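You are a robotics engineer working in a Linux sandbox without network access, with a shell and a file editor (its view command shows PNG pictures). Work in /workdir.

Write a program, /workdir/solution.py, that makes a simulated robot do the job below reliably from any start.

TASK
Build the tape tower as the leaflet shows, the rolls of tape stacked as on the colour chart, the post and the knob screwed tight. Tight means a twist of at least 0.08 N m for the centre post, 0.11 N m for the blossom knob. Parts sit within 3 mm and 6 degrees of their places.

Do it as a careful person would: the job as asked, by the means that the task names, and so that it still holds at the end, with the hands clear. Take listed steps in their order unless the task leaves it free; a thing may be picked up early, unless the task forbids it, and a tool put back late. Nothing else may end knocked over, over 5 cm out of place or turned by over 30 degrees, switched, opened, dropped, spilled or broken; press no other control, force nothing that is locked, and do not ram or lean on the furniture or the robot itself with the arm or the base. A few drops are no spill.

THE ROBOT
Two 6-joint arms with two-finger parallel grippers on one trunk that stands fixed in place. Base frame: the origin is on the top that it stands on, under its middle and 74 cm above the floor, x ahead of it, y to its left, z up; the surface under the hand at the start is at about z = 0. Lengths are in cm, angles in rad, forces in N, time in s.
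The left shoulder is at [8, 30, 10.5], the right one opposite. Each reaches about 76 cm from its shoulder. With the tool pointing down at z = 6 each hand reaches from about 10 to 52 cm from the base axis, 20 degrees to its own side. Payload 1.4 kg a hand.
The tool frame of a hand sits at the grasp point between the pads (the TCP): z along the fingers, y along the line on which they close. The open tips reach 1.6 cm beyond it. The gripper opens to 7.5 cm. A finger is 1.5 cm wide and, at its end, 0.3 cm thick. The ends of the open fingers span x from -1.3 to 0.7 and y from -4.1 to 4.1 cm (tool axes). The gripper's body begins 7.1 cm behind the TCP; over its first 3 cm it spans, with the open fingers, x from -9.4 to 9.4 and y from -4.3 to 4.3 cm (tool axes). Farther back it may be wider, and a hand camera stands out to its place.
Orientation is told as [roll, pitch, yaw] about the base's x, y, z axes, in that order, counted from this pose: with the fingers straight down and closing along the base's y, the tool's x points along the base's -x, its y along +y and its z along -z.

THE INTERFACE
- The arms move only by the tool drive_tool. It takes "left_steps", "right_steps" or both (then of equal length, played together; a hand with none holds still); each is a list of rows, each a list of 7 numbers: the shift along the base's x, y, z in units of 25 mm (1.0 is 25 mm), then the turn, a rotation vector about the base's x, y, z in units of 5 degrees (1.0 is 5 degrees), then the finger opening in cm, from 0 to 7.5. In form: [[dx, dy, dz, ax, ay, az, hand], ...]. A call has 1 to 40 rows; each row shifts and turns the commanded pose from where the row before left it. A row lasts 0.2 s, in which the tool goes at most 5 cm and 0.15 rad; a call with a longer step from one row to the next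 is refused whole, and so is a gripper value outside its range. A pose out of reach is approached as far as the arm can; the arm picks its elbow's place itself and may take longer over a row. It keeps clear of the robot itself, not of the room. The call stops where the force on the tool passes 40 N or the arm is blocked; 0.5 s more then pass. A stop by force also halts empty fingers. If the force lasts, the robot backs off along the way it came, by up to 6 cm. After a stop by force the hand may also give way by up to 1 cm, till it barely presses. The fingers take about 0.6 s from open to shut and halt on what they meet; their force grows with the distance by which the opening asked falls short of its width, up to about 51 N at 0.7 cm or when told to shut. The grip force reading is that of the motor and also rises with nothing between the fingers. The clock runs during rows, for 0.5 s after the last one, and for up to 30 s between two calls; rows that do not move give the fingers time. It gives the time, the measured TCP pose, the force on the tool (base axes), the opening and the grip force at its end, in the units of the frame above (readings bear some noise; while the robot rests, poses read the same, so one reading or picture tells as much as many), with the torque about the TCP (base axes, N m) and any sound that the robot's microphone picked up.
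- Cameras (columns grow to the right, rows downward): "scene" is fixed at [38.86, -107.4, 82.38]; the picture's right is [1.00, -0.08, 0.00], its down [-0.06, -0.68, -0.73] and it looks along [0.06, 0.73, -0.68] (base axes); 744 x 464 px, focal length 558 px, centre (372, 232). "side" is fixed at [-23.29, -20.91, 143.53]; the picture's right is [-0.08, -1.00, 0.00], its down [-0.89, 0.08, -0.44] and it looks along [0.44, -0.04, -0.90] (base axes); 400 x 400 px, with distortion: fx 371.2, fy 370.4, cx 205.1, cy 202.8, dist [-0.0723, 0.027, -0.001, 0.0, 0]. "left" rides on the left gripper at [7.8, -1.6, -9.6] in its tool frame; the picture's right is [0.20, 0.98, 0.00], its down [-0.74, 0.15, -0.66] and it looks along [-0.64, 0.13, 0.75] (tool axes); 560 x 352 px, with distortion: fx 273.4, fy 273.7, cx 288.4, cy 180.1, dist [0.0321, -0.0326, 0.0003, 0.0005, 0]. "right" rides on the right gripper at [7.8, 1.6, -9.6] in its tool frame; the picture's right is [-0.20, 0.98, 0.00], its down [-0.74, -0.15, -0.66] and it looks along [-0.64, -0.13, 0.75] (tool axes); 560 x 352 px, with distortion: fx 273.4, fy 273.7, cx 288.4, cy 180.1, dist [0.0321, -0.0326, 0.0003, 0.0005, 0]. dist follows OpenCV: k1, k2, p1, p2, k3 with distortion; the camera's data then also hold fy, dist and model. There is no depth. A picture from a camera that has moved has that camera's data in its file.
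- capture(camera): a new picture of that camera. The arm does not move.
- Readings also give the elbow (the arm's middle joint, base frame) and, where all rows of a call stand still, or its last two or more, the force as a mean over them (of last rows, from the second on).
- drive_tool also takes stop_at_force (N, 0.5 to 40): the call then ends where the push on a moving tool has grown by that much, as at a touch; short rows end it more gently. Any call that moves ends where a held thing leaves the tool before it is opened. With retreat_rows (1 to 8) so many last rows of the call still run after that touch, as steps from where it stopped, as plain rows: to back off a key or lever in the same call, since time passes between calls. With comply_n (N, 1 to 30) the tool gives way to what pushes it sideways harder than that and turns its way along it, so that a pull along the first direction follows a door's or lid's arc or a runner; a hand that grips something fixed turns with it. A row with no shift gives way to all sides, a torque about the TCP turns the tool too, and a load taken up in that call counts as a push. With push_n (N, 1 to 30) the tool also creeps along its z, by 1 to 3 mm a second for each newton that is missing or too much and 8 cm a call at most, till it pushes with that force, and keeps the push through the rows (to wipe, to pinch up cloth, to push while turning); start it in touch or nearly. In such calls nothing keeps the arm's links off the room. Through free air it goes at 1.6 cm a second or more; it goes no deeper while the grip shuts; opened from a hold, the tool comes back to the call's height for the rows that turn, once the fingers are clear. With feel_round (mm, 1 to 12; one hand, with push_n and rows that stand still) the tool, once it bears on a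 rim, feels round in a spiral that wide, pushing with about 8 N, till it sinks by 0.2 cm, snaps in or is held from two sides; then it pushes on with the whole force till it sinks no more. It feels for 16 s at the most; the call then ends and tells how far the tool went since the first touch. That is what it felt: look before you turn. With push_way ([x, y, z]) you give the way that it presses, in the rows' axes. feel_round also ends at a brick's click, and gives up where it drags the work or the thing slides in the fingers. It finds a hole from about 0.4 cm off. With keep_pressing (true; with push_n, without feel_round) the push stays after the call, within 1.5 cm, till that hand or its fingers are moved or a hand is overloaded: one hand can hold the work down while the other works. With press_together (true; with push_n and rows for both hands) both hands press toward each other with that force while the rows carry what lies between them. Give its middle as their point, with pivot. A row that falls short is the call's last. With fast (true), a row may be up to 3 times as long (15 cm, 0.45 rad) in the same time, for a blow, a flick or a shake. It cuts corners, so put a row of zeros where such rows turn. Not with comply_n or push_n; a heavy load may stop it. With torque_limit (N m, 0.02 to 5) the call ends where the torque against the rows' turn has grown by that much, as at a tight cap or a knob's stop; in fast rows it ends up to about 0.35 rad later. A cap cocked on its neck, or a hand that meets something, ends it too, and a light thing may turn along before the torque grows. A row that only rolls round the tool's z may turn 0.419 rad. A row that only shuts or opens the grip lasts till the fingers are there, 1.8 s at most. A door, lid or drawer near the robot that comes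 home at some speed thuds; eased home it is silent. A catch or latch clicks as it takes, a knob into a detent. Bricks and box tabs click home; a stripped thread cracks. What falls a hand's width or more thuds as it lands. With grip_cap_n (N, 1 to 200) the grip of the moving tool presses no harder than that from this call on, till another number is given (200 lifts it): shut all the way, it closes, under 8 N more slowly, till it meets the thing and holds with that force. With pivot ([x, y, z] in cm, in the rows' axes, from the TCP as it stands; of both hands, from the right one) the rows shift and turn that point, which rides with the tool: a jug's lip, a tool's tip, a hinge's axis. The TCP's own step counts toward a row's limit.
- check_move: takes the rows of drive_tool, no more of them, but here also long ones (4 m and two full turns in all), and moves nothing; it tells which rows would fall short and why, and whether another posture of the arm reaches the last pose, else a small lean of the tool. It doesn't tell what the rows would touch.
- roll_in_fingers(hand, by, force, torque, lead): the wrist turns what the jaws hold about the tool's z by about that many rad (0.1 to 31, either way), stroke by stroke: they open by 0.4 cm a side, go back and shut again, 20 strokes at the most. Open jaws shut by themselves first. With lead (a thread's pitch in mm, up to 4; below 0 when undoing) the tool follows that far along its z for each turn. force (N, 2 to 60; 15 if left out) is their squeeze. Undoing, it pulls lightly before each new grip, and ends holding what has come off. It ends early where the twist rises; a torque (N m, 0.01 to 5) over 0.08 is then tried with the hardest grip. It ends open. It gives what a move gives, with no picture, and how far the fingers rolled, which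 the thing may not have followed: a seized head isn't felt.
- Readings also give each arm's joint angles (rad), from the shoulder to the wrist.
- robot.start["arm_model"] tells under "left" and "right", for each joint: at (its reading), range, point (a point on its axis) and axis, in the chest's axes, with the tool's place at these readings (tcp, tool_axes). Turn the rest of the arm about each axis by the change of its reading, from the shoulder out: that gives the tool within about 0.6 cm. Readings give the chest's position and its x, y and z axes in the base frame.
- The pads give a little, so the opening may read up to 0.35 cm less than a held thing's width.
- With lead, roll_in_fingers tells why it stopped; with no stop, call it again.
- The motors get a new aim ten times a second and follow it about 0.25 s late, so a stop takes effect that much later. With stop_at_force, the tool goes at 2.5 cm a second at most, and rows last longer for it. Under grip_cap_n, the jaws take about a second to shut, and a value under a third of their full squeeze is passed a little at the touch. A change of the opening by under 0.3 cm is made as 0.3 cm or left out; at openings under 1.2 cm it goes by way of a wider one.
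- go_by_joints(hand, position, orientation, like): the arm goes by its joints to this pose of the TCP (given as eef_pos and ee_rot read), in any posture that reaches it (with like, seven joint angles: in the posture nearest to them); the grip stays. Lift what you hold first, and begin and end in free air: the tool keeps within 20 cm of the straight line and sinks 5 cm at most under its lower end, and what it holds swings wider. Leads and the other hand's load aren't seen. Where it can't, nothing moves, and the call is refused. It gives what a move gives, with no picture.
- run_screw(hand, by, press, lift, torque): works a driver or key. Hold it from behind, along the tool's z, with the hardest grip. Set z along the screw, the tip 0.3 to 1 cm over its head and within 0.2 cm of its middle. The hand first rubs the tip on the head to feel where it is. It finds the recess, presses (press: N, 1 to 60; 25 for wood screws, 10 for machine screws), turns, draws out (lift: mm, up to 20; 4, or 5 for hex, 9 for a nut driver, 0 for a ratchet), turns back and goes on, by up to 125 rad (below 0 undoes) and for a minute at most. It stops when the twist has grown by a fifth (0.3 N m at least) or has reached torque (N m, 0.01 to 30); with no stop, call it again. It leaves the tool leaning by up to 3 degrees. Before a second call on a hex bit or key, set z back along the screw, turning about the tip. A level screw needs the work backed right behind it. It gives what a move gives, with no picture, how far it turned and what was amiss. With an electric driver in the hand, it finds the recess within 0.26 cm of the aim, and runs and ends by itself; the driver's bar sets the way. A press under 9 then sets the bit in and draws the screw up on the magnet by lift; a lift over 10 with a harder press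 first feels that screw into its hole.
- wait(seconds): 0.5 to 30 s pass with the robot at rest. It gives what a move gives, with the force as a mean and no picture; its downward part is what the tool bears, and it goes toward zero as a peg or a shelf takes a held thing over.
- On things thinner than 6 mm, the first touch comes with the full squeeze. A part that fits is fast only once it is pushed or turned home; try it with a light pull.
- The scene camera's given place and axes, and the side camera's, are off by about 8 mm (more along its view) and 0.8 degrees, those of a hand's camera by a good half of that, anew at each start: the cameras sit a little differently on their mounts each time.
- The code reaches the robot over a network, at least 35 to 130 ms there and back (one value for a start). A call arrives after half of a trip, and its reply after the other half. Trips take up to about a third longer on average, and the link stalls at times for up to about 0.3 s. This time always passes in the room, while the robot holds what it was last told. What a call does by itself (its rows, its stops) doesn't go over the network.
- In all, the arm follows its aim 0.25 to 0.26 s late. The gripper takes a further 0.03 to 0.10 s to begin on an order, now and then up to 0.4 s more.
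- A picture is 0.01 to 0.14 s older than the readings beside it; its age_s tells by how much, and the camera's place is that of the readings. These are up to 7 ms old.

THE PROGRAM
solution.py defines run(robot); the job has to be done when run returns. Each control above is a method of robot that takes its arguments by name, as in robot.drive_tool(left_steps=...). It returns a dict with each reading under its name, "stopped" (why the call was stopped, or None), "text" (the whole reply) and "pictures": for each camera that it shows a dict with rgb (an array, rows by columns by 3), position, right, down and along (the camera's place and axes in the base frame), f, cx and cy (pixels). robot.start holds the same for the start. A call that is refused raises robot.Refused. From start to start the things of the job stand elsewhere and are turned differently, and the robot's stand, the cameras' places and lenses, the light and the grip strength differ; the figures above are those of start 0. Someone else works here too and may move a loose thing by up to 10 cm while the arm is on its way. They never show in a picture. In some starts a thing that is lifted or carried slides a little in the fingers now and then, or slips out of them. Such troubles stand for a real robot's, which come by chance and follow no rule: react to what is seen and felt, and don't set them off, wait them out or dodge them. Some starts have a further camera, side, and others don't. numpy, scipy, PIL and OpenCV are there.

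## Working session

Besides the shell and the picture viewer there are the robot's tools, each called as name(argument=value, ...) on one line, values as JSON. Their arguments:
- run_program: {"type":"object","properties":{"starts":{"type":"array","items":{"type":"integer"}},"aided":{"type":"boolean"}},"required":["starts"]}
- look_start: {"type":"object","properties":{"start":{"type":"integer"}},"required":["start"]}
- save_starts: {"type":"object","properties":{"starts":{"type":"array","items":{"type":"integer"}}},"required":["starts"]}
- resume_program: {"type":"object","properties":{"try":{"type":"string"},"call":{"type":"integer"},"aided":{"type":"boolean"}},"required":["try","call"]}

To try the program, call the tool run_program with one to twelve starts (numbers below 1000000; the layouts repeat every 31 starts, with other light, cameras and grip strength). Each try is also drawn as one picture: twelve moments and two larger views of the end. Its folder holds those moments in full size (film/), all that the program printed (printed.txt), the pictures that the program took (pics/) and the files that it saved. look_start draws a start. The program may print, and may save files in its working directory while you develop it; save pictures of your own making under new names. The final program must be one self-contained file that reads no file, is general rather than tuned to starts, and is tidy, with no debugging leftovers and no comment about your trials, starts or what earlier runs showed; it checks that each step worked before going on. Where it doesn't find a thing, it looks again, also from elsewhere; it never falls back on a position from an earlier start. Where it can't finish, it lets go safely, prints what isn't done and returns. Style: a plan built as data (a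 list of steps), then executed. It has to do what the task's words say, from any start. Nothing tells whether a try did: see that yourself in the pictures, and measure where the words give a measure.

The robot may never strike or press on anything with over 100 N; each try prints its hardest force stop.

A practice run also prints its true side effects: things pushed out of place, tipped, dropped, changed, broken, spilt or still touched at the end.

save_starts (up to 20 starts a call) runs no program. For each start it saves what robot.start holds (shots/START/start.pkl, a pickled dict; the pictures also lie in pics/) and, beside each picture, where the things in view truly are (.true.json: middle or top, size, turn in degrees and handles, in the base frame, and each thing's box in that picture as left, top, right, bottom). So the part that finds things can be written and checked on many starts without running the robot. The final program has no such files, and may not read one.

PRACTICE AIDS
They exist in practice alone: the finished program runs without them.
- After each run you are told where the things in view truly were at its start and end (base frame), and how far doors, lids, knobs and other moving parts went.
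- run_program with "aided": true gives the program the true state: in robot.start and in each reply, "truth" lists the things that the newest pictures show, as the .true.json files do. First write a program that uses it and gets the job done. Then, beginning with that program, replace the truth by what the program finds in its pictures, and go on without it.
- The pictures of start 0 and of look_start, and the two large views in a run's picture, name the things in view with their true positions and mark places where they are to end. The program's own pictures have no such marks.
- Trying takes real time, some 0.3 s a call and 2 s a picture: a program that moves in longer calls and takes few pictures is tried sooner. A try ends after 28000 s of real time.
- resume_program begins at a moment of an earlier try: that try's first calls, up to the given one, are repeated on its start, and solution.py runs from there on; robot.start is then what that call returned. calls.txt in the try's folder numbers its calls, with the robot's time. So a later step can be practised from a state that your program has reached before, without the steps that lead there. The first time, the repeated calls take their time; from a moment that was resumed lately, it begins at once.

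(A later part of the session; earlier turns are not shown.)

```bash
cd /workdir && ls && cat build.sh && wc -l src/* && cat src/p1_base.py
```

```text
__pycache__
build.sh
cal13.pkl
dev.py
e13.pkl
exp1.py
exp2.py
exp3.py
exp4.py
exp5.py
exp6.py
exp7.py
exp8.py
exp9.py
kin.py
main.py
mont.py
pics
pics.py
resume.json
rig.py
runs
shots
sol_exp1.py
solution.py
src
start0
t1.py
t10.py
t11.py
t12.py
t2.py
t3.py
t4.py
t5.py
t6.py
t7.py
t8.py
t9.py
tr.sh
v
vis0.py
xa.py
xp.py
xq.py
xr.py
xs.py
xt.py
xu.py
zoom.py
cd /workdir; cat src/p*.py > main.py
  242 src/p1_base.py
  500 src/p2_vision.py
  189 src/p3_arm.py
  150 src/p4_room.py
  224 src/p5_bench.py
   99 src/p6_look.py
 1404 total
"""Builds the tape tower: centre post, spindles, rolls, top plate and blossom knob.

The arm nearest to the parts does the work. It first looks round with its hand
camera, which tells both where the parts are and how far its own readings are
off. It then works through a plan, looking before every grip and after every
step. Lengths are in cm, angles in rad, forces in N and twists in N m.
"""
import functools
import itertools
import math
from collections import namedtuple
from dataclasses import dataclass, field

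import cv2
import numpy as np
from scipy.optimize import least_squares, linear_sum_assignment
from scipy.spatial.transform import Rotation

DEG = math.pi / 180
UP = np.array([0.0, 0.0, 1.0])
FINGERS_DOWN = np.diag([-1.0, 1.0, -1.0])
OPEN = 7.5

# Sizes of the parts.
BASE_RADIUS, BASE_TOP = 7.8, 2.0
PEG_CIRCLE, PEG_RADIUS, PEG_TOP, STUD_TOP = 4.8, 0.47, 3.35, 3.2
POST_RADIUS, SHOULDER, ROD_TOP = 0.92, 6.7, 9.7
SPINDLE_RADIUS, PIN_TOP = 1.32, 7.5
ROLL_RADIUS, ROLL_BORE, ROLL_HEIGHT = 2.03, 1.5, 1.5
PLATE_THICKNESS, PLATE_CORNER, HUB_RADIUS, HUB_TOP = 0.5, 1.7, 1.45, 2.0
KNOB_RADIUS, KNOB_HEIGHT = 1.68, 2.05

# The colour chart: the stacks from the bottom up, in the order of the leaflet.
# Each names its peg; the pegs count anticlockwise, seen from above.
CHART = {
    "back left": (0, ("red", "orange", "yellow", "white")),
    "back right": (2, ("blue", "teal", "green", "grey")),
    "front": (1, ("black", "brown", "purple", "pink")),
}

# How each tape looks beside the table: brightness, warmth and pinkness.
TAPES = {
    "red": (-0.48, 0.68, 0.44), "orange": (-0.26, 0.92, -0.07), "yellow": (-0.06, 0.78, -0.37),
    "white": (0.31, -0.20, 0.02), "blue": (-0.41, -1.05, 0.15), "teal": (-0.27, -0.88, -0.35),
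    "green": (-0.44, -0.27, -0.56), "grey": (-0.12, -0.20, 0.03), "black": (-0.85, -0.14, 0.02),
    "brown": (-0.52, 0.34, 0.06), "purple": (-0.27, -0.44, 0.55), "pink": (0.08, 0.00, 0.32),
}


class Trouble(Exception):
    """Something did not go as it should; the step may be tried again."""


# ---------------------------------------------------------------- geometry

def turn(vector):
    return cv2.Rodrigues(np.asarray(vector, float))[0]


def turn_vector(matrix):
    return Rotation.from_matrix(matrix).as_rotvec()


def turn_x(angle):
    c, s = math.cos(angle), math.sin(angle)
    return np.array([[1, 0, 0], [0, c, -s], [0, s, c]])


def turn_y(angle):
    c, s = math.cos(angle), math.sin(angle)
    return np.array([[c, 0, s], [0, 1, 0], [-s, 0, c]])


def turn_z(angle):
    c, s = math.cos(angle), math.sin(angle)
    return np.array([[c, -s, 0], [s, c, 0], [0, 0, 1]])


def squared(matrix):
    u, _, v = np.linalg.svd(matrix)
    return u @ v


def heading(angle):
    return np.array([math.cos(angle), math.sin(angle), 0.0])


def bearing(vector):
    return math.atan2(vector[1], vector[0])


def wrapped(angle, period=2 * math.pi):
    return (angle + period / 2) % period - period / 2


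def length(vector):
    return float(np.linalg.norm(vector))


def apart(a, b):
    """Distance between two places, seen from above."""
    return math.hypot(a[0] - b[0], a[1] - b[1])


def circle(count):
    angles = np.linspace(0, 2 * math.pi, count, endpoint=False)
    return np.stack([np.cos(angles), np.sin(angles), 0 * angles], 1)


def tool_axes(yaw, tilt, roll=0.0):
    """Fingers pointing down, leaned by tilt toward the bearing yaw, then rolled."""
    return turn_z(yaw) @ turn_y(-tilt) @ FINGERS_DOWN @ turn_z(roll)


class Pose:
    """A place and three axes (the columns of a matrix)."""

    def __init__(self, at=(0, 0, 0), axes=None):
        self.at = np.array(at, float)
        self.axes = np.eye(3) if axes is None else axes

    def __matmul__(self, other):
        return Pose(self.place(other.at), self.axes @ other.axes)

    def place(self, points):
        return np.asarray(points) @ self.axes.T + self.at

    def inverse(self):
        return Pose(-self.at @ self.axes, self.axes.T)

    def shifted(self, shift):
        return Pose(self.at + shift, self.axes)

    def turned(self, vector, pivot=None):
        pivot = self.at if pivot is None else pivot
        matrix = turn(vector)
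        return Pose(pivot + matrix @ (self.at - pivot), matrix @ self.axes)

    def to(self, other):
        """The shift and the turn that lead to another pose."""
        return other.at - self.at, turn_vector(other.axes @ self.axes.T)

    @property
    def yaw(self):
        return bearing(self.axes[:, 0])

    @property
    def lean(self):
        return math.acos(np.clip(self.axes[2, 2], -1, 1))


def upright(at, yaw=0.0):
    return Pose(at, turn_z(yaw))


def straight(start, end, step=1.0):
    """Poses along the straight way from one pose to another, without the first."""
    shift, spin = start.to(end)
    count = max(1, math.ceil(max(length(shift) / step, length(spin) / (0.04 * step))))
    return [start.turned(spin * k / count).shifted(shift * k / count) for k in range(1, count + 1)]


# -------------------------------------------------------------- kinematics

class Linkage:
    """Closed-form kinematics of one arm, with the errors of its readings.

    errors: zero offsets of joints 2 to 6, sag of joints 2 to 4 under the arm's
    weight, two tilts of the foot and its height.
    """

    ERROR_SPREAD = np.array([1.5 * DEG, 1.5 * DEG, 3 * DEG, 3 * DEG, 4 * DEG,
                             0.5 * DEG, 0.5 * DEG, 0.5 * DEG, 1.5 * DEG, 1.5 * DEG, 0.6])

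    def __init__(self, model, chest):
        joints = [k for k, (low, high) in enumerate(model["range"]) if high > low]
        points = np.array(model["point"])[joints] + chest
        axes = np.array(model["axis"])[joints]
        tool = Pose(np.array(model["tcp"]) + chest, squared(np.array(model["tool_axes"]).T))
        wrist = points[4] + axes[4] * ((points[5] - points[4]) @ axes[4])
        self.foot = points[0] * [1, 1, 0]
        self.shoulder = (apart(points[1], points[0]), points[1][2])
        self.links = [length(b - a) for a, b in zip(points[1:4], [points[2], points[3], wrist])]
        self.hand = (tool.at - wrist) @ tool.axes
        self.errors = np.zeros(len(self.ERROR_SPREAD))
        now = self.angles(tool)
        side, frame = heading(now[0] + 90 * DEG), turn_z(now[0]) @ turn_y(now[1:4].sum())
        sense = np.sign((axes * [UP, side, side, side, frame[:, 0], tool.axes[:, 2]]).sum(1))
        room = np.array(model["range"])[joints] - np.array(model["at"])[joints, None]
        self.limits = np.sort(now[:, None] + sense[:, None] * room)

    def angles(self, tool):
        """Joint angles of the ideal arm for a tool pose; None where it is too far."""
        upper, fore, neck = self.links
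        wrist = tool.at - tool.axes @ self.hand - self.foot
        swing = bearing(wrist)
        local = turn_z(-swing) @ tool.axes
        pitch = math.atan2(local[0, 2], local[2, 2]) % (2 * math.pi)
        out = math.hypot(wrist[0], wrist[1]) - self.shoulder[0] - neck * math.sin(pitch)
        up = wrist[2] - self.shoulder[1] - neck * math.cos(pitch)
        cosine = (out ** 2 + up ** 2 - upper ** 2 - fore ** 2) / (2 * upper * fore)
        if abs(cosine) > 1.02:
            return None
        elbow = math.acos(np.clip(cosine, -1, 1))
        lift = math.atan2(out, up) - math.atan2(fore * math.sin(elbow), upper + fore * math.cos(elbow))
        return np.array([swing, lift, elbow, pitch - lift - elbow,
                         -math.asin(np.clip(local[1, 2], -1, 1)), math.atan2(local[1, 0], local[1, 1])])

    def chain(self, angles):
        """Shoulder, elbow, end of the forearm and wrist of the ideal arm."""
        out = heading(angles[0])
        points = [self.foot + out * self.shoulder[0] + UP * self.shoulder[1]]
        for link, pitch in zip(self.links, np.cumsum(angles[1:4])):
            points.append(points[-1] + link * (out * math.sin(pitch) + UP * math.cos(pitch)))
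        return points

    def tool(self, angles):
        axes = turn_z(angles[0]) @ turn_y(angles[1:4].sum()) @ turn_x(angles[4]) @ turn_z(angles[5])
        return Pose(self.chain(angles)[-1] + axes @ self.hand, axes)

    def _offsets(self, angles, errors):
        levers = np.sin(np.cumsum(angles[1:4]))
        loads = np.array([levers @ [1.0, 0.7, 0.3], levers @ [0, 0.7, 0.3], levers[2]])
        return np.r_[0, errors[:3] + errors[5:8] * loads, errors[3:5]]

    def _footing(self, errors):
        return Pose().turned([errors[8], errors[9], 0], self.foot).shifted(UP * errors[10])

    def true_pose(self, angles, errors=None):
        """Where the tool truly is when the joints read these angles."""
        errors = self.errors if errors is None else errors
        return self._footing(errors) @ self.tool(angles + self._offsets(angles, errors))

    def solve(self, tool, margin=2 * DEG):
        """The joint readings that truly bring the tool to a pose; None if out of range."""
        angles = self.angles(self._footing(self.errors).inverse() @ tool)
        if angles is None:
            return None
        angles = angles - self._offsets(angles, self.errors)
        inside = (angles > self.limits[:, 0] + margin) & (angles < self.limits[:, 1] - margin)
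        return angles if inside.all() and angles[2] > 4 * DEG + margin else None
```

```bash
cd /workdir && cat src/p2_vision.py
```

```text
# ------------------------------------------------------------------ vision

# A picture is split into three layers, all of which count from the table's own
# colour: brightness, warmth (red over blue) and pinkness (both over green).
BRIGHT, WARM, PINK = np.eye(3)
TIP = np.array([0.55, 0.1, 1.35])  # the fingertip's corner that faces the camera
Edges = namedtuple("Edges", "points along outward colour")
Fit = namedtuple("Fit", "pose share count")


def finger_pieces(opening):
    """Convex pieces, in tool axes, that cover both fingers and their rail."""
    half = opening / 2
    sections = [(1.55, -0.7, 0.3), (-1.4, -2.8, 0.75), (-4.7, -5.2, 2.7), (-7.0, -8.0, 2.7)]
    corners = [[(x, half + y, z) for x in (0.6, back) for y in (0, thick)] for z, back, thick in sections]
    pieces = [np.array(a + b) * [1, side, 1] for a, b in zip(corners, corners[1:]) for side in (-1, 1)]
    rail = itertools.product((0.6, -9.0), (-half - 2.6, half + 2.6), (-6.3, -8.5))
    return pieces + [np.array(list(rail))]


class View:
    """A picture, and the pose that its camera is taken to have had."""

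    def __init__(self, picture):
        self.rgb = cv2.GaussianBlur(picture["rgb"].astype(np.float32), (0, 0), 0.6)
        self.focal = np.array([picture["f"], picture.get("fy", picture["f"])])
        self.centre = np.array([picture["cx"], picture["cy"]]) - 0.5
        self.dist = np.array(picture.get("dist", np.zeros(5)), float)
        axes = squared(np.stack([picture["right"], picture["down"], picture["along"]], 1))
        self.given = self.pose = Pose(picture["position"], axes)
        self.angles = None
        self.opening = 0.0
        self.layers = None

    def develop(self, table, blind=()):
        """Work out the layers; blind lists convex bodies (camera axes) to leave out."""
        r, g, b = np.moveaxis(self.rgb / np.float32(table), 2, 0)
        self.layers = np.stack([(r + g + b) / 3, r - b, (r + b) / 2 - g], 2)
        mask = np.zeros(r.shape, np.uint8)
        for body in blind:
            cv2.fillConvexPoly(mask, cv2.convexHull(self.project(body, Pose()).round().astype(np.int32)), 1)
        self.layers[cv2.dilate(mask, np.ones((5, 5), np.uint8)) > 0] = np.nan

    def project(self, points, pose=None):
        pose = pose or self.pose
        local = (points - pose.at) @ pose.axes
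        depth = np.maximum(local[..., 2], 1e-3)
        x, y = local[..., 0] / depth, local[..., 1] / depth
        k1, k2, p1, p2 = self.dist[:4]
        rr = np.minimum(x * x + y * y, 2.0)
        gain = 1 + rr * (k1 + k2 * rr)
        bent = [x * gain + 2 * p1 * x * y + p2 * (rr + 2 * x * x),
                y * gain + 2 * p2 * x * y + p1 * (rr + 2 * y * y)]
        return np.clip(np.stack(bent, -1) * self.focal + self.centre, -5000, 5000)

    def sample(self, pixels, image=None):
        """Values at these pixels; NaN outside the picture and behind the fingers."""
        image = self.layers if image is None else image
        flat = pixels.reshape(-1, 2).astype(np.float32)
        grid = np.pad(flat, ((0, 512 - len(flat) % 512), (0, 0))).reshape(-1, 512, 2)
        values = cv2.remap(image, grid, None, cv2.INTER_LINEAR,
                           borderMode=cv2.BORDER_CONSTANT, borderValue=[np.nan] * 4)
        return values.reshape(-1, *image.shape[2:])[:len(flat)].reshape(pixels.shape[:-1] + image.shape[2:])

    def tones(self, points):
        """The layers at places in the room, made independent of how much light falls there."""
        values = self.sample(self.project(points))
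        level = np.maximum(values[..., :1], 0) + 0.1
        return np.concatenate([np.log(level), values[..., 1:] / level], -1)

    def grain(self, points):
        """How many cm of the table one pixel covers at these places, at worst."""
        rays = points - self.pose.at
        distance = np.linalg.norm(rays, axis=-1)
        return distance ** 2 / np.maximum(-rays[..., 2], 1e-3) / self.focal[0]

    def sees(self, points):
        return np.isfinite(self.sample(self.project(np.asarray(points, float)))[..., 0])

    def bare(self, points):
        """The share of these places that has the table's colour."""
        bright, warm, pink = self.tones(points).T
        alike = (np.abs(warm) < 0.12) & (np.abs(pink) < 0.04) & (bright > -0.8)
        return alike.sum() / max(np.isfinite(bright).sum(), len(points) / 3)


# Outlines. Each gives the edges of a part, in its own axes, as seen from a place.
# The colour of an edge is the mix of layers that is higher on its inner side.

def rim(eye, radius, height, colour, half=0, at=(0, 0, 0), count=32):
    """A level circle; half = 1 keeps the side near the eye, -1 the far side."""
    outward, toward = circle(count), (eye - at) * [1, 1, 0]
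    if half:
        outward = outward[half * (outward @ toward - radius) > 0.12 * length(toward)]
    return Edges(at + outward * radius + UP * height, np.cross(UP, outward), outward,
                 np.tile(colour, (len(outward), 1)))


def flanks(eye, radius, low, high, colour, at=(0, 0, 0), count=10):
    """The two straight sides of an upright cylinder."""
    spread = math.acos(min(1, radius / max(apart(eye, at), 1e-6)))
    outward = np.repeat([heading(bearing(eye - at) + s * spread) for s in (-1, 1)], count, 0)
    heights = np.tile(np.linspace(low, high, count), 2)
    return Edges(at + outward * radius + UP * heights[:, None], np.tile(UP, (2 * count, 1)), outward,
                 np.tile(colour, (2 * count, 1)))


def border(points, colour):
    """A closed level line that runs anticlockwise."""
    along = np.roll(points, -1, 0) - np.roll(points, 1, 0)
    along /= np.linalg.norm(along, axis=1, keepdims=True)
    return Edges(points, along, np.cross(along, UP), np.tile(colour, (len(points), 1)))


def joined(*edges):
    return Edges(*map(np.concatenate, zip(*edges)))


def peg_place(index):
    """Place of a peg on the base, or of a hole in the plate; the first lies along x."""
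    return PEG_CIRCLE * heading(index * 120 * DEG)


def ring_outline(eye):
    return rim(eye, ROLL_BORE - 0.04, ROLL_HEIGHT, -0.6 * BRIGHT, count=40)


def roll_outline(eye, tone):
    colour = tone * [0.25, 1, 1] / max(length(tone * [0.25, 1, 1]), 1e-6)
    return joined(ring_outline(eye), rim(eye, ROLL_RADIUS, ROLL_HEIGHT, colour, -1),
                  rim(eye, ROLL_RADIUS, 0.03, colour, 1), flanks(eye, ROLL_RADIUS, 0.4, 1.1, colour, count=3))


def spindle_outline(eye):
    return joined(flanks(eye, SPINDLE_RADIUS, 0.4, 6.0, WARM, count=14), rim(eye, SPINDLE_RADIUS, 0.1, WARM, 1),
                  rim(eye, 1.05, SHOULDER, WARM, -1, count=20))


def post_outline(eye):
    return joined(flanks(eye, POST_RADIUS, 0.4, 6.3, WARM, count=14), rim(eye, POST_RADIUS, 0.07, WARM, 1),
                  rim(eye, POST_RADIUS, SHOULDER - 0.07, WARM, -1, count=20))


def peg_outline(eye, at=(0, 0, 0)):
    return joined(rim(eye, PEG_RADIUS, PEG_TOP - 0.03, WARM, -1, at, 20),
                  rim(eye, PEG_RADIUS, BASE_TOP + 0.08, WARM, 1, at, 20),
                  flanks(eye, PEG_RADIUS, BASE_TOP + 0.3, PEG_TOP - 0.3, WARM, at, 4))


def disc_outline(eye):
    return joined(rim(eye, BASE_RADIUS - 0.03, BASE_TOP - 0.06, 0.15 * BRIGHT - WARM, -1, count=72),
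                  rim(eye, BASE_RADIUS, 0.2, 0.15 * BRIGHT - WARM, 1, count=36))


def base_outline(eye):
    return joined(disc_outline(eye), *(peg_outline(eye, peg_place(k)) for k in range(3)))


def plate_outline(eye):
    corners = [[peg_place(k) + PLATE_CORNER * heading((k * 120 + a) * DEG) for a in range(-60, 61, 20)]
               for k in range(3)]
    line = np.concatenate([np.r_[corners[k], np.linspace(corners[k][-1], corners[(k + 1) % 3][0], 12)[1:-1]]
                           for k in range(3)])
    edge = border(line, 1.5 * PINK)
    edge.points[:, 2] = np.where(((eye - line) * edge.outward).sum(1) > 0, 0.02, PLATE_THICKNESS - 0.02)
    holes = [rim(eye, 0.4, PLATE_THICKNESS, -0.6 * BRIGHT, 0, peg_place(k), 12) for k in range(3)]
    return joined(edge, *holes, rim(eye, 0.29, HUB_TOP, -0.6 * BRIGHT, count=12))


def knob_outline(eye):
    petal = [(-32, 1.07), (-27, 1.3), (-20, 1.52), (-10, 1.66), (0, 1.58), (10, 1.66), (20, 1.52), (27, 1.3), (32, 1.07)]
    line = np.array([r * heading((72 * k + a) * DEG) + UP * KNOB_HEIGHT for k in range(5) for a, r in petal])
    return joined(rim(eye, 0.33, KNOB_HEIGHT, 1.5 * PINK, count=20), border(line, 0.6 * BRIGHT - 0.6 * WARM))


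def hidden(eye, points, posts):
    """Which points lie behind one of these upright cylinders (x, y, radius, foot, top)."""
    covered = np.zeros(len(points), bool)
    rays = eye - points
    for x, y, radius, foot, top in posts:
        offset = points[:, :2] - (x, y)
        a, b = (rays[:, :2] ** 2).sum(1) + 1e-9, (offset * rays[:, :2]).sum(1)
        reach = b * b - a * ((offset ** 2).sum(1) - (radius + 0.15) ** 2)
        root = np.sqrt(np.maximum(reach, 0))
        enter, leave = np.maximum((-b - root) / a, 0.01), np.minimum((-b + root) / a, 1)
        ends = np.sort([points[:, 2] + rays[:, 2] * enter, points[:, 2] + rays[:, 2] * leave], 0)
        covered |= (reach > 0) & (leave > enter) & (ends[0] < top + 0.1) & (ends[1] > foot)
    return covered


def trace(view, pose, outline, reach, posts):
    """Seek an outline's edges within reach pixels of where a pose puts them."""
    edges = outline(pose.inverse().place(view.pose.at))
    points = pose.place(edges.points)
    pixels = view.project(points)
    along = view.project(pose.place(edges.points + 0.01 * edges.along)) - pixels
    along /= np.linalg.norm(along, axis=1, keepdims=True) + 1e-12
    normal = along[:, ::-1] * [1, -1]
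    normal *= np.sign(((view.project(pose.place(edges.points + 0.01 * edges.outward)) - pixels) * normal)
                      .sum(1, keepdims=True))
    steps = np.arange(-reach - 1, reach + 1.01, 0.5)
    line = pixels[:, None] + steps[:, None] * normal[:, None]
    values = sum(view.sample(line + side * along[:, None]) for side in (-0.8, 0, 0.8)) / 3
    seen = np.isfinite(values[:, np.abs(steps) <= 2, 0]).all(1) & ~hidden(view.pose.at, points, posts)
    level = np.fmax(np.fmax.reduce(values[..., 0], 1), 0.3)
    profile = (values * edges.colour[:, None]).sum(2) / level[:, None]
    fall = np.nan_to_num(profile[:, :-2] - profile[:, 2:])
    steps, rows = steps[1:-1], np.arange(len(points))
    best = np.argmax((fall * np.exp(-0.4 * (steps / reach) ** 2))[:, 1:-1], 1) + 1
    before, peak, after = (fall[rows, best + k] for k in (-1, 0, 1))
    between = np.clip(0.5 * (before - after) / np.minimum(before - 2 * peak + after, -1e-6), -1, 1)
    found = pixels + (steps[best] + 0.5 * between)[:, None] * normal
    keep = seen & (peak > 0.028) & (peak >= np.maximum(before, after))
    return edges.points[keep], found[keep], normal[keep], int(seen.sum())


def fit(views, pose, outline, spread, posts=(), reaches=(6, 4, 2.5, 2), start=None):
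    """Fit an outline to the edges in some views.

    spread tells how far the pose may be off: three shifts and three turns.
    The answer holds the share of the visible outline that lies on an edge.
    """
    spread = np.maximum(spread, 1e-5)
    prior, pose = pose, start or pose
    misses, seen = np.zeros(0), 0
    for reach in reaches:
        traces = [(view, *trace(view, pose, outline, reach, posts)) for view in views]
        seen = sum(t[4] for t in traces)
        for scale in (reach / 2, reach / 4, reach / 4):
            slopes, misses = [], []
            for view, points, found, normal, _ in traces:
                placed = pose.place(points)
                pixels = view.project(placed)
                slope = np.stack([((view.project(placed + 1e-3 * axis) - pixels) * normal).sum(1) / 1e-3
                                  for axis in np.eye(3)], 1)
                slopes.append(np.c_[slope, np.cross(placed - pose.at, slope)])
                misses.append(((found - pixels) * normal).sum(1))
            slopes, misses = np.concatenate(slopes), np.concatenate(misses)
            weights = 1 / (1 + (misses / scale) ** 2) ** 2
            step = np.linalg.solve(slopes.T @ (slopes * weights[:, None]) + np.diag(spread ** -2.0),
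                                   slopes.T @ (weights * misses) + np.concatenate(pose.to(prior)) / spread ** 2)
            pose = pose.turned(step[3:]).shifted(step[:3])
    count = int((np.abs(misses) < 0.9).sum())
    return Fit(pose, count / max(seen, 1), count)


def freedom(level=0.0, height=0.0, lean=0.0, yaw=0.0):
    return np.array([level, level, height, lean, lean, yaw])


# Finding parts. Every place on the table is scored by how much it looks like a part.

def table_grid(view, step, height, coarsest):
    """A level grid round the camera's footprint, and which of its points show well."""
    x, y = np.meshgrid(np.arange(-16, 96, step), np.arange(-100, 100, step), indexing="ij")
    points = np.stack([x, y, np.full(x.shape, height)], -1)
    rough = points[::8, ::8]
    shown = view.sees(rough) & (view.grain(rough) < coarsest)
    if not shown.any():
        return points[:8, :8], np.zeros((8, 8), bool)
    rows, columns = (np.flatnonzero(shown.any(axis)) * 8 for axis in (1, 0))
    points = points[max(rows[0] - 16, 0):rows[-1] + 16, max(columns[0] - 16, 0):columns[-1] + 16]
    return points, view.grain(points) < coarsest


def peaks(score, least, width):
    highest = cv2.dilate(score, np.ones((width, width), np.uint8))
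    found = sorted(zip(*np.nonzero((score >= highest) & (score > least))), key=lambda k: -score[k])
    return found[:40]


def ring_places(view):
    """Places where a bright card core rings a darker hole."""
    step = 0.14
    points, good = table_grid(view, step, ROLL_HEIGHT, 0.6)
    bright = np.ascontiguousarray(view.tones(points)[..., 0], np.float32)
    dy, dx = (np.nan_to_num(cv2.Sobel(bright, cv2.CV_32F, *order)) / (8 * step) for order in ((1, 0), (0, 1)))
    score = np.zeros(bright.shape, np.float32)
    for x, y, _ in circle(16):
        rise = np.clip((dx * x + dy * y - 0.7 * np.abs(dx * y - dy * x)) / 0.7, 0, 1).astype(np.float32)
        moves = (np.float32([[1, 0, -r * y / step], [0, 1, -r * x / step]]) for r in (1.2, 1.35, 1.5, 1.65))
        score += np.maximum.reduce([cv2.warpAffine(rise, move, rise.shape[::-1]) for move in moves]) / 16
    return [points[k] * [1, 1, 0] for k in peaks(cv2.GaussianBlur(score, (0, 0), 1) * good, 0.42, 19)]


def contrast_places(view, pairs, gate, step=0.3, least=0.45):
    """Places where pairs of points differ in colour as a part's would.

    Points are (toward the camera, sideways, up). A pair is (inner, outer, colour);
    gate, if given, is (height, colour), which must be above 1 at the part's middle.
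    """
    points, good = table_grid(view, step, 0.0, 0.6)
    if gate:
        good &= np.nan_to_num(view.tones(points + UP * gate[0]) @ gate[1]) > 1
    places = points[good]
    toward = (view.pose.at - places) * [1, 1, 0]
    toward /= np.linalg.norm(toward, axis=1, keepdims=True) + 1e-9
    frames = np.stack([toward, np.cross(UP, toward), np.tile(UP, (len(places), 1))], 1)
    score = np.zeros(good.shape, np.float32)
    for inner, outer, colour in pairs:
        difference = view.tones(places + inner @ frames) - view.tones(places + outer @ frames)
        score[good] += np.clip(np.nan_to_num(difference @ colour), -0.5, 1) / len(pairs)
    return [points[k] for k in peaks(cv2.GaussianBlur(score, (0, 0), 0.7), least, int(2.4 / step) | 1)]


def column_pairs(radius, colour):
    pairs = [((0, side * (radius - 0.35), z), (0, side * (radius + 0.45), z))
             for side in (-1, 1) for z in (0.7, 2.0, 3.3, 4.6, 5.9)]
    pairs += [((radius, y, 0.7), (radius + 0.7, y, 0)) for y in (-0.4, 0, 0.4)]
    pairs += [((radius, y, 5.7), (-radius - 0.5, 1.6 * y, 7.2)) for y in (-0.5, 0.5)]
    return [(np.array(a), np.array(b), colour) for a, b in pairs]


def disc_pairs(inner, outer, colour, count=12):
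    """Pairs between two level circles, each given as (radius, height)."""
    return [(way * inner[0] + UP * inner[1], way * outer[0] + UP * outer[1], colour) for way in circle(count)]


def best_yaw(view, at, radius, height, colour, count=3):
    """The yaw at which so many marks on a circle show the most of a colour."""
    ring = circle(30 * count)
    tones = np.stack([view.tones(at + ring * radius * share + UP * height) @ colour for share in (0.94, 1, 1.06)])
    tones = np.where(np.isfinite(tones), tones, np.nanmedian(np.r_[tones.ravel(), 0]))
    folded = tones.sum(0).reshape(count, 30).sum(0)
    return bearing(ring[np.argmax(sum(np.roll(folded, k) * (6 - abs(k)) for k in range(-5, 6)))])


def knob_yaw(view, at):
    return wrapped(best_yaw(view, at, 1.2, KNOB_HEIGHT, WARM - BRIGHT, 5) + 36 * DEG, 72 * DEG)


def first_guesses(view, kind):
    """Rough poses of all that looks like a part of this kind."""
    if kind == "roll":
        return [upright(at) for at in ring_places(view)]
    if kind == "spindle":
        return [upright(at) for at in contrast_places(view, column_pairs(SPINDLE_RADIUS, WARM / 0.2), (3.3, WARM / 0.08))]
    if kind == "post":
        return [upright(at) for at in contrast_places(view, column_pairs(POST_RADIUS, WARM / 0.5), (3.3, WARM / 0.35), 0.25)]
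    if kind == "knob":
        pairs = (disc_pairs((0.1, KNOB_HEIGHT), (0.85, KNOB_HEIGHT), PINK / 0.15 - BRIGHT)
                 + disc_pairs((0.9, KNOB_HEIGHT), (2.5, 1.0), BRIGHT / 0.5 - WARM / 0.25))
        return [upright(at, knob_yaw(view, at))
                for at in contrast_places(view, pairs, (KNOB_HEIGHT, PINK / 0.05), 0.15, 0.6)]
    if kind == "plate":
        pairs = disc_pairs((3.2, PLATE_THICKNESS), (7.3, 0.3), PINK / 0.15, 18)
        return [upright(at, best_yaw(view, at, 5.5, PLATE_THICKNESS, PINK))
                for at in contrast_places(view, pairs, (PLATE_THICKNESS, PINK / 0.08))]
    pairs = disc_pairs((BASE_RADIUS - 0.7, BASE_TOP), (BASE_RADIUS + 1.3, 1.0), BRIGHT / 1.5 - WARM / 0.16, 24)
    return [upright(at, best_yaw(view, at, PEG_CIRCLE, BASE_TOP + 0.7, WARM))
            for at in contrast_places(view, pairs, None, 0.6, 0.35)]


def tape_tone(view, pose):
    """The colour of a roll's tape, as layers counted from the table round it."""
    top = pose.place(circle(36) * 1.86 + UP * ROLL_HEIGHT)
    round_it = np.concatenate([circle(24) * radius for radius in (3.4, 4.2)]) + pose.at * [1, 1, 0]
    tape, table = (view.sample(view.project(points), view.rgb)[view.sees(points)] for points in (top, round_it))
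    if len(tape) < 8 or len(table) < 8:
        return None
    r, g, b = np.log((np.median(tape, 0) + 12) / (np.median(table, 0) + 12))
    return np.array([(r + g + b) / 3, r - b, (r + b) / 2 - g])


def tape_mismatch(tone, colour):
    """How unlike a tape this tone is; blur and the camera may make it paler or deeper."""
    tone, tape = tone * [1, 1, 1.5], np.array(TAPES[colour]) * [1, 1, 1.5]
    return length(tone - tape * np.clip(tone @ tape / (tape @ tape), 0.6, 1.25))


# What is known of each kind of part. columns are upright cylinders (x, y, radius, foot, top)
# that make up its shape; at its skin points it shows a warmth and a pinkness within limits;
# after a turn by period it looks the same.
Kind = namedtuple("Kind", "count radius columns outline period skin warmth pinkness")
SHAFT = np.linspace(0.8, 5.8, 12)[:, None] * UP
KINDS = {
    "base": Kind(1, BASE_RADIUS, [(0, 0, BASE_RADIUS, 0, BASE_TOP), (0, 0, 0.3, 0, STUD_TOP)]
                 + [(*peg_place(k)[:2], PEG_RADIUS, 0, PEG_TOP) for k in range(3)],
                 base_outline, 120 * DEG, circle(24) * 7.3 + UP * BASE_TOP, (-0.4, -0.07), (-0.03, 0.09)),
    "plate": Kind(1, 6.0, [(0, 0, 4.1, 0, PLATE_THICKNESS), (0, 0, HUB_RADIUS, 0, HUB_TOP)]
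                  + [(*peg_place(k)[:2] * out, 4.1 - 2.4 * out, 0, PLATE_THICKNESS) for k in range(3) for out in (0.6, 1)],
                  plate_outline, 120 * DEG, circle(18) * 2.7 + UP * PLATE_THICKNESS, (-0.25, 0.25), (0.09, 0.35)),
    "post": Kind(1, POST_RADIUS, [(0, 0, POST_RADIUS, 0, SHOULDER), (0, 0, 0.3, SHOULDER, ROD_TOP)],
                 post_outline, None, SHAFT, (0.52, 1.1), (-0.22, -0.03)),
    "spindle": Kind(3, SPINDLE_RADIUS, [(0, 0, SPINDLE_RADIUS, 0, SHOULDER), (0, 0, 0.35, SHOULDER, PIN_TOP)],
                    spindle_outline, None, SHAFT, (0.12, 0.6), (-0.11, 0.02)),
    "knob": Kind(1, KNOB_RADIUS, [(0, 0, KNOB_RADIUS, 0, KNOB_HEIGHT)],
                 knob_outline, 72 * DEG, circle(12) * 0.8 + UP * KNOB_HEIGHT, (-0.35, -0.04), (-0.02, 0.12)),
    "roll": Kind(12, ROLL_RADIUS, [(0, 0, ROLL_RADIUS, 0, ROLL_HEIGHT)],
                 ring_outline, None, circle(24) * 1.8 + UP * ROLL_HEIGHT, (-2, 2), (-2, 2)),
}
Sighting = namedtuple("Sighting", "pose weight tone")


def outline_of(kind, tone=None):
    return KINDS[kind].outline if tone is None else functools.partial(roll_outline, tone=tone)


def sighting(view, kind, guess, posts=()):
    """A part fitted near a guess; None unless it looks like one that lies on the table."""
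    looks, tone = KINDS[kind], None
    if view.bare(guess.at + np.concatenate([circle(24) * (looks.radius + out) for out in (1.4, 2.2)])) < 0.25:
        return None
    reach = float(np.clip(0.9 / view.grain(guess.at), 6, 12))
    found = fit([view], guess, looks.outline, freedom(1, yaw=0.3 if looks.period else 0), posts, (reach, 5, 2.5, 2))
    if kind == "roll":
        tone = tape_tone(view, found.pose)
        if tone is None:
            return None
        found = fit([view], found.pose, outline_of(kind, tone), freedom(0.5), posts, (2.5, 2))
    skin = view.tones(found.pose.place(looks.skin))
    skin = skin[np.isfinite(skin[:, 0])]
    if found.share < (0.42 if kind == "base" else 0.5) or found.count < 20 or len(skin) < 4:
        return None
    _, warmth, pinkness = np.median(skin, 0)
    if not (looks.warmth[0] < warmth < looks.warmth[1] and looks.pinkness[0] < pinkness < looks.pinkness[1]):
        return None
    return Sighting(found.pose, found.count * found.share / view.grain(found.pose.at) ** 2, tone)


# The leaflet and the chart lean back behind the parts. Each is known by marks:
# places on it and next to it, with weights for paper, print, warmth and pinkness.
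Board = namedtuple("Board", "pose width height lean marks")


def on_board(lean, side, up):
    return np.array([up * math.sin(lean), side, up * math.cos(lean)])


def leaflet_board():
    lean, marks = 30 * DEG, []
    for side in np.linspace(-20.3, 20.3, 9):
        marks += [(on_board(lean, side, 0.8), (1, 0, 0, 0)), (np.array([-1.6, side, 0]), (-1, 0, 0, 0))]
        marks += [(on_board(lean, side, up), (0, 1, 0, 0)) for up in (5, 12)]
    for sense, up in itertools.product((-1, 1), (1.5, 4, 7)):
        marks += [(on_board(lean, sense * side, up), (sign, sign, 0, 0)) for side, sign in ((20.3, 0.7), (22.4, -0.7))]
    return Board(None, 42.0, 30.0, lean, marks)


def chart_board():
    lean, marks = 20 * DEG, []
    for peg, colours in CHART.values():
        for up, colour in zip((5.3, 8.4, 11.5), colours):
            hue = np.array(TAPES[colour][1:])
            weights = (-1, 0, *(hue / length(hue) / 0.6 * (length(hue) > 0.3)))
            marks += [(on_board(lean, 7.4 * (1 - peg) + across, up + along), weights)
                      for across, along in ((-2.7, -0.9), (2.7, -0.9), (0, 1.1))]
    marks += [(on_board(lean, side, up), (1, 0, 0, 0)) for side in (-11.4, 11.4) for up in (2.3, 5.3, 8.4)]
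    marks += [(on_board(lean, side, up), (sign, 0, 0, 0))
              for side in (-8, -3.7, 3.7, 8) for up, sign in ((0.6, -1), (1.8, 1), (3.1, 1))]
    return Board(None, 24.0, 19.3, lean, marks)


def paper_layers(view):
    """Where a picture shows paper, and printed paper; then its warmth and pinkness."""
    level = np.maximum(view.layers[..., 0], 0) + 0.1
    warm, pink = view.layers[..., 1] / level, view.layers[..., 2] / level
    paper = np.clip((-warm - 0.02) / 0.06, 0, 1) * (level > 0.7) * (np.abs(pink) < 0.08) * (warm > -0.35)
    square = np.ones((5, 5), np.uint8)
    ink = cv2.morphologyEx(np.nan_to_num(np.log(level)), cv2.MORPH_BLACKHAT, square) > 0.12
    ink &= cv2.dilate(np.isnan(level).astype(np.uint8), square) == 0
    printed = np.clip(cv2.GaussianBlur(np.float32(ink), (0, 0), 9) / 0.04, 0, 1)
    return np.stack([paper, printed * paper, warm, pink], 2).astype(np.float32)


def find_board(views, board, frame):
    """The board with its pose, sought behind the origin of a frame; None if it doesn't show."""
    points, weights = map(np.array, zip(*board.marks))
    images = [paper_layers(view) for view in views]
    poses = np.array(list(itertools.product(np.arange(12, 40, 1.5), np.arange(-54, 55, 2.5), np.arange(-32, 33, 8) * DEG)))
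    changes = np.array(list(itertools.product((-1, 0, 1), (-1.5, 0, 1.5), (-4 * DEG, 0, 4 * DEG))))
    for step in (1.0, 0.7, 0.4, 0.2, 0.0):
        cos, sin = np.cos(poses[:, 2:]), np.sin(poses[:, 2:])
        places = frame.place(np.stack([poses[:, :1] + cos * points[:, 0] - sin * points[:, 1],
                                       poses[:, 1:2] + sin * points[:, 0] + cos * points[:, 1],
                                       0 * cos + points[:, 2]], -1))
        values = np.array([np.clip((view.sample(view.project(places), image) * weights).sum(-1), -1, 1)
                           for view, image in zip(views, images)])
        scores = (np.nansum(values, 0) / (np.isfinite(values).sum(0) + 0.5)).mean(1)
        best = poses[np.argsort(-scores)[:12]]
        poses = (best[:, None] + step * changes).reshape(-1, 3)
    back, left, yaw = best[0]
    return board._replace(pose=frame @ upright([back, left, 0], yaw)) if scores.max() > 0.22 else None


def fingertips(views):
    """Pixels of the two open fingertips, which stay put while the background changes."""
    grey = np.percentile([view.rgb.mean(2) for view in views], 70, axis=0).astype(np.float32)
    rows, columns = grey.shape
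    fine = cv2.resize(grey, None, fx=4, fy=4, interpolation=cv2.INTER_CUBIC)
    dark = fine < (np.percentile(grey[rows // 2:], 20) + np.median(grey[rows // 4:rows // 2])) / 2
    _, labels = cv2.connectedComponents(dark.astype(np.uint8))
    y, x = np.nonzero(np.isin(labels, labels[-8][dark[-8]]))
    tips = []
    for side in (x < 2 * columns + 40, x >= 2 * columns + 40):
        top = y[side].min()
        tips.append((x[side & (y <= top + 6)].mean(), top - 0.5))
    return (np.array(tips) + 0.5) / 4 - 0.5
```

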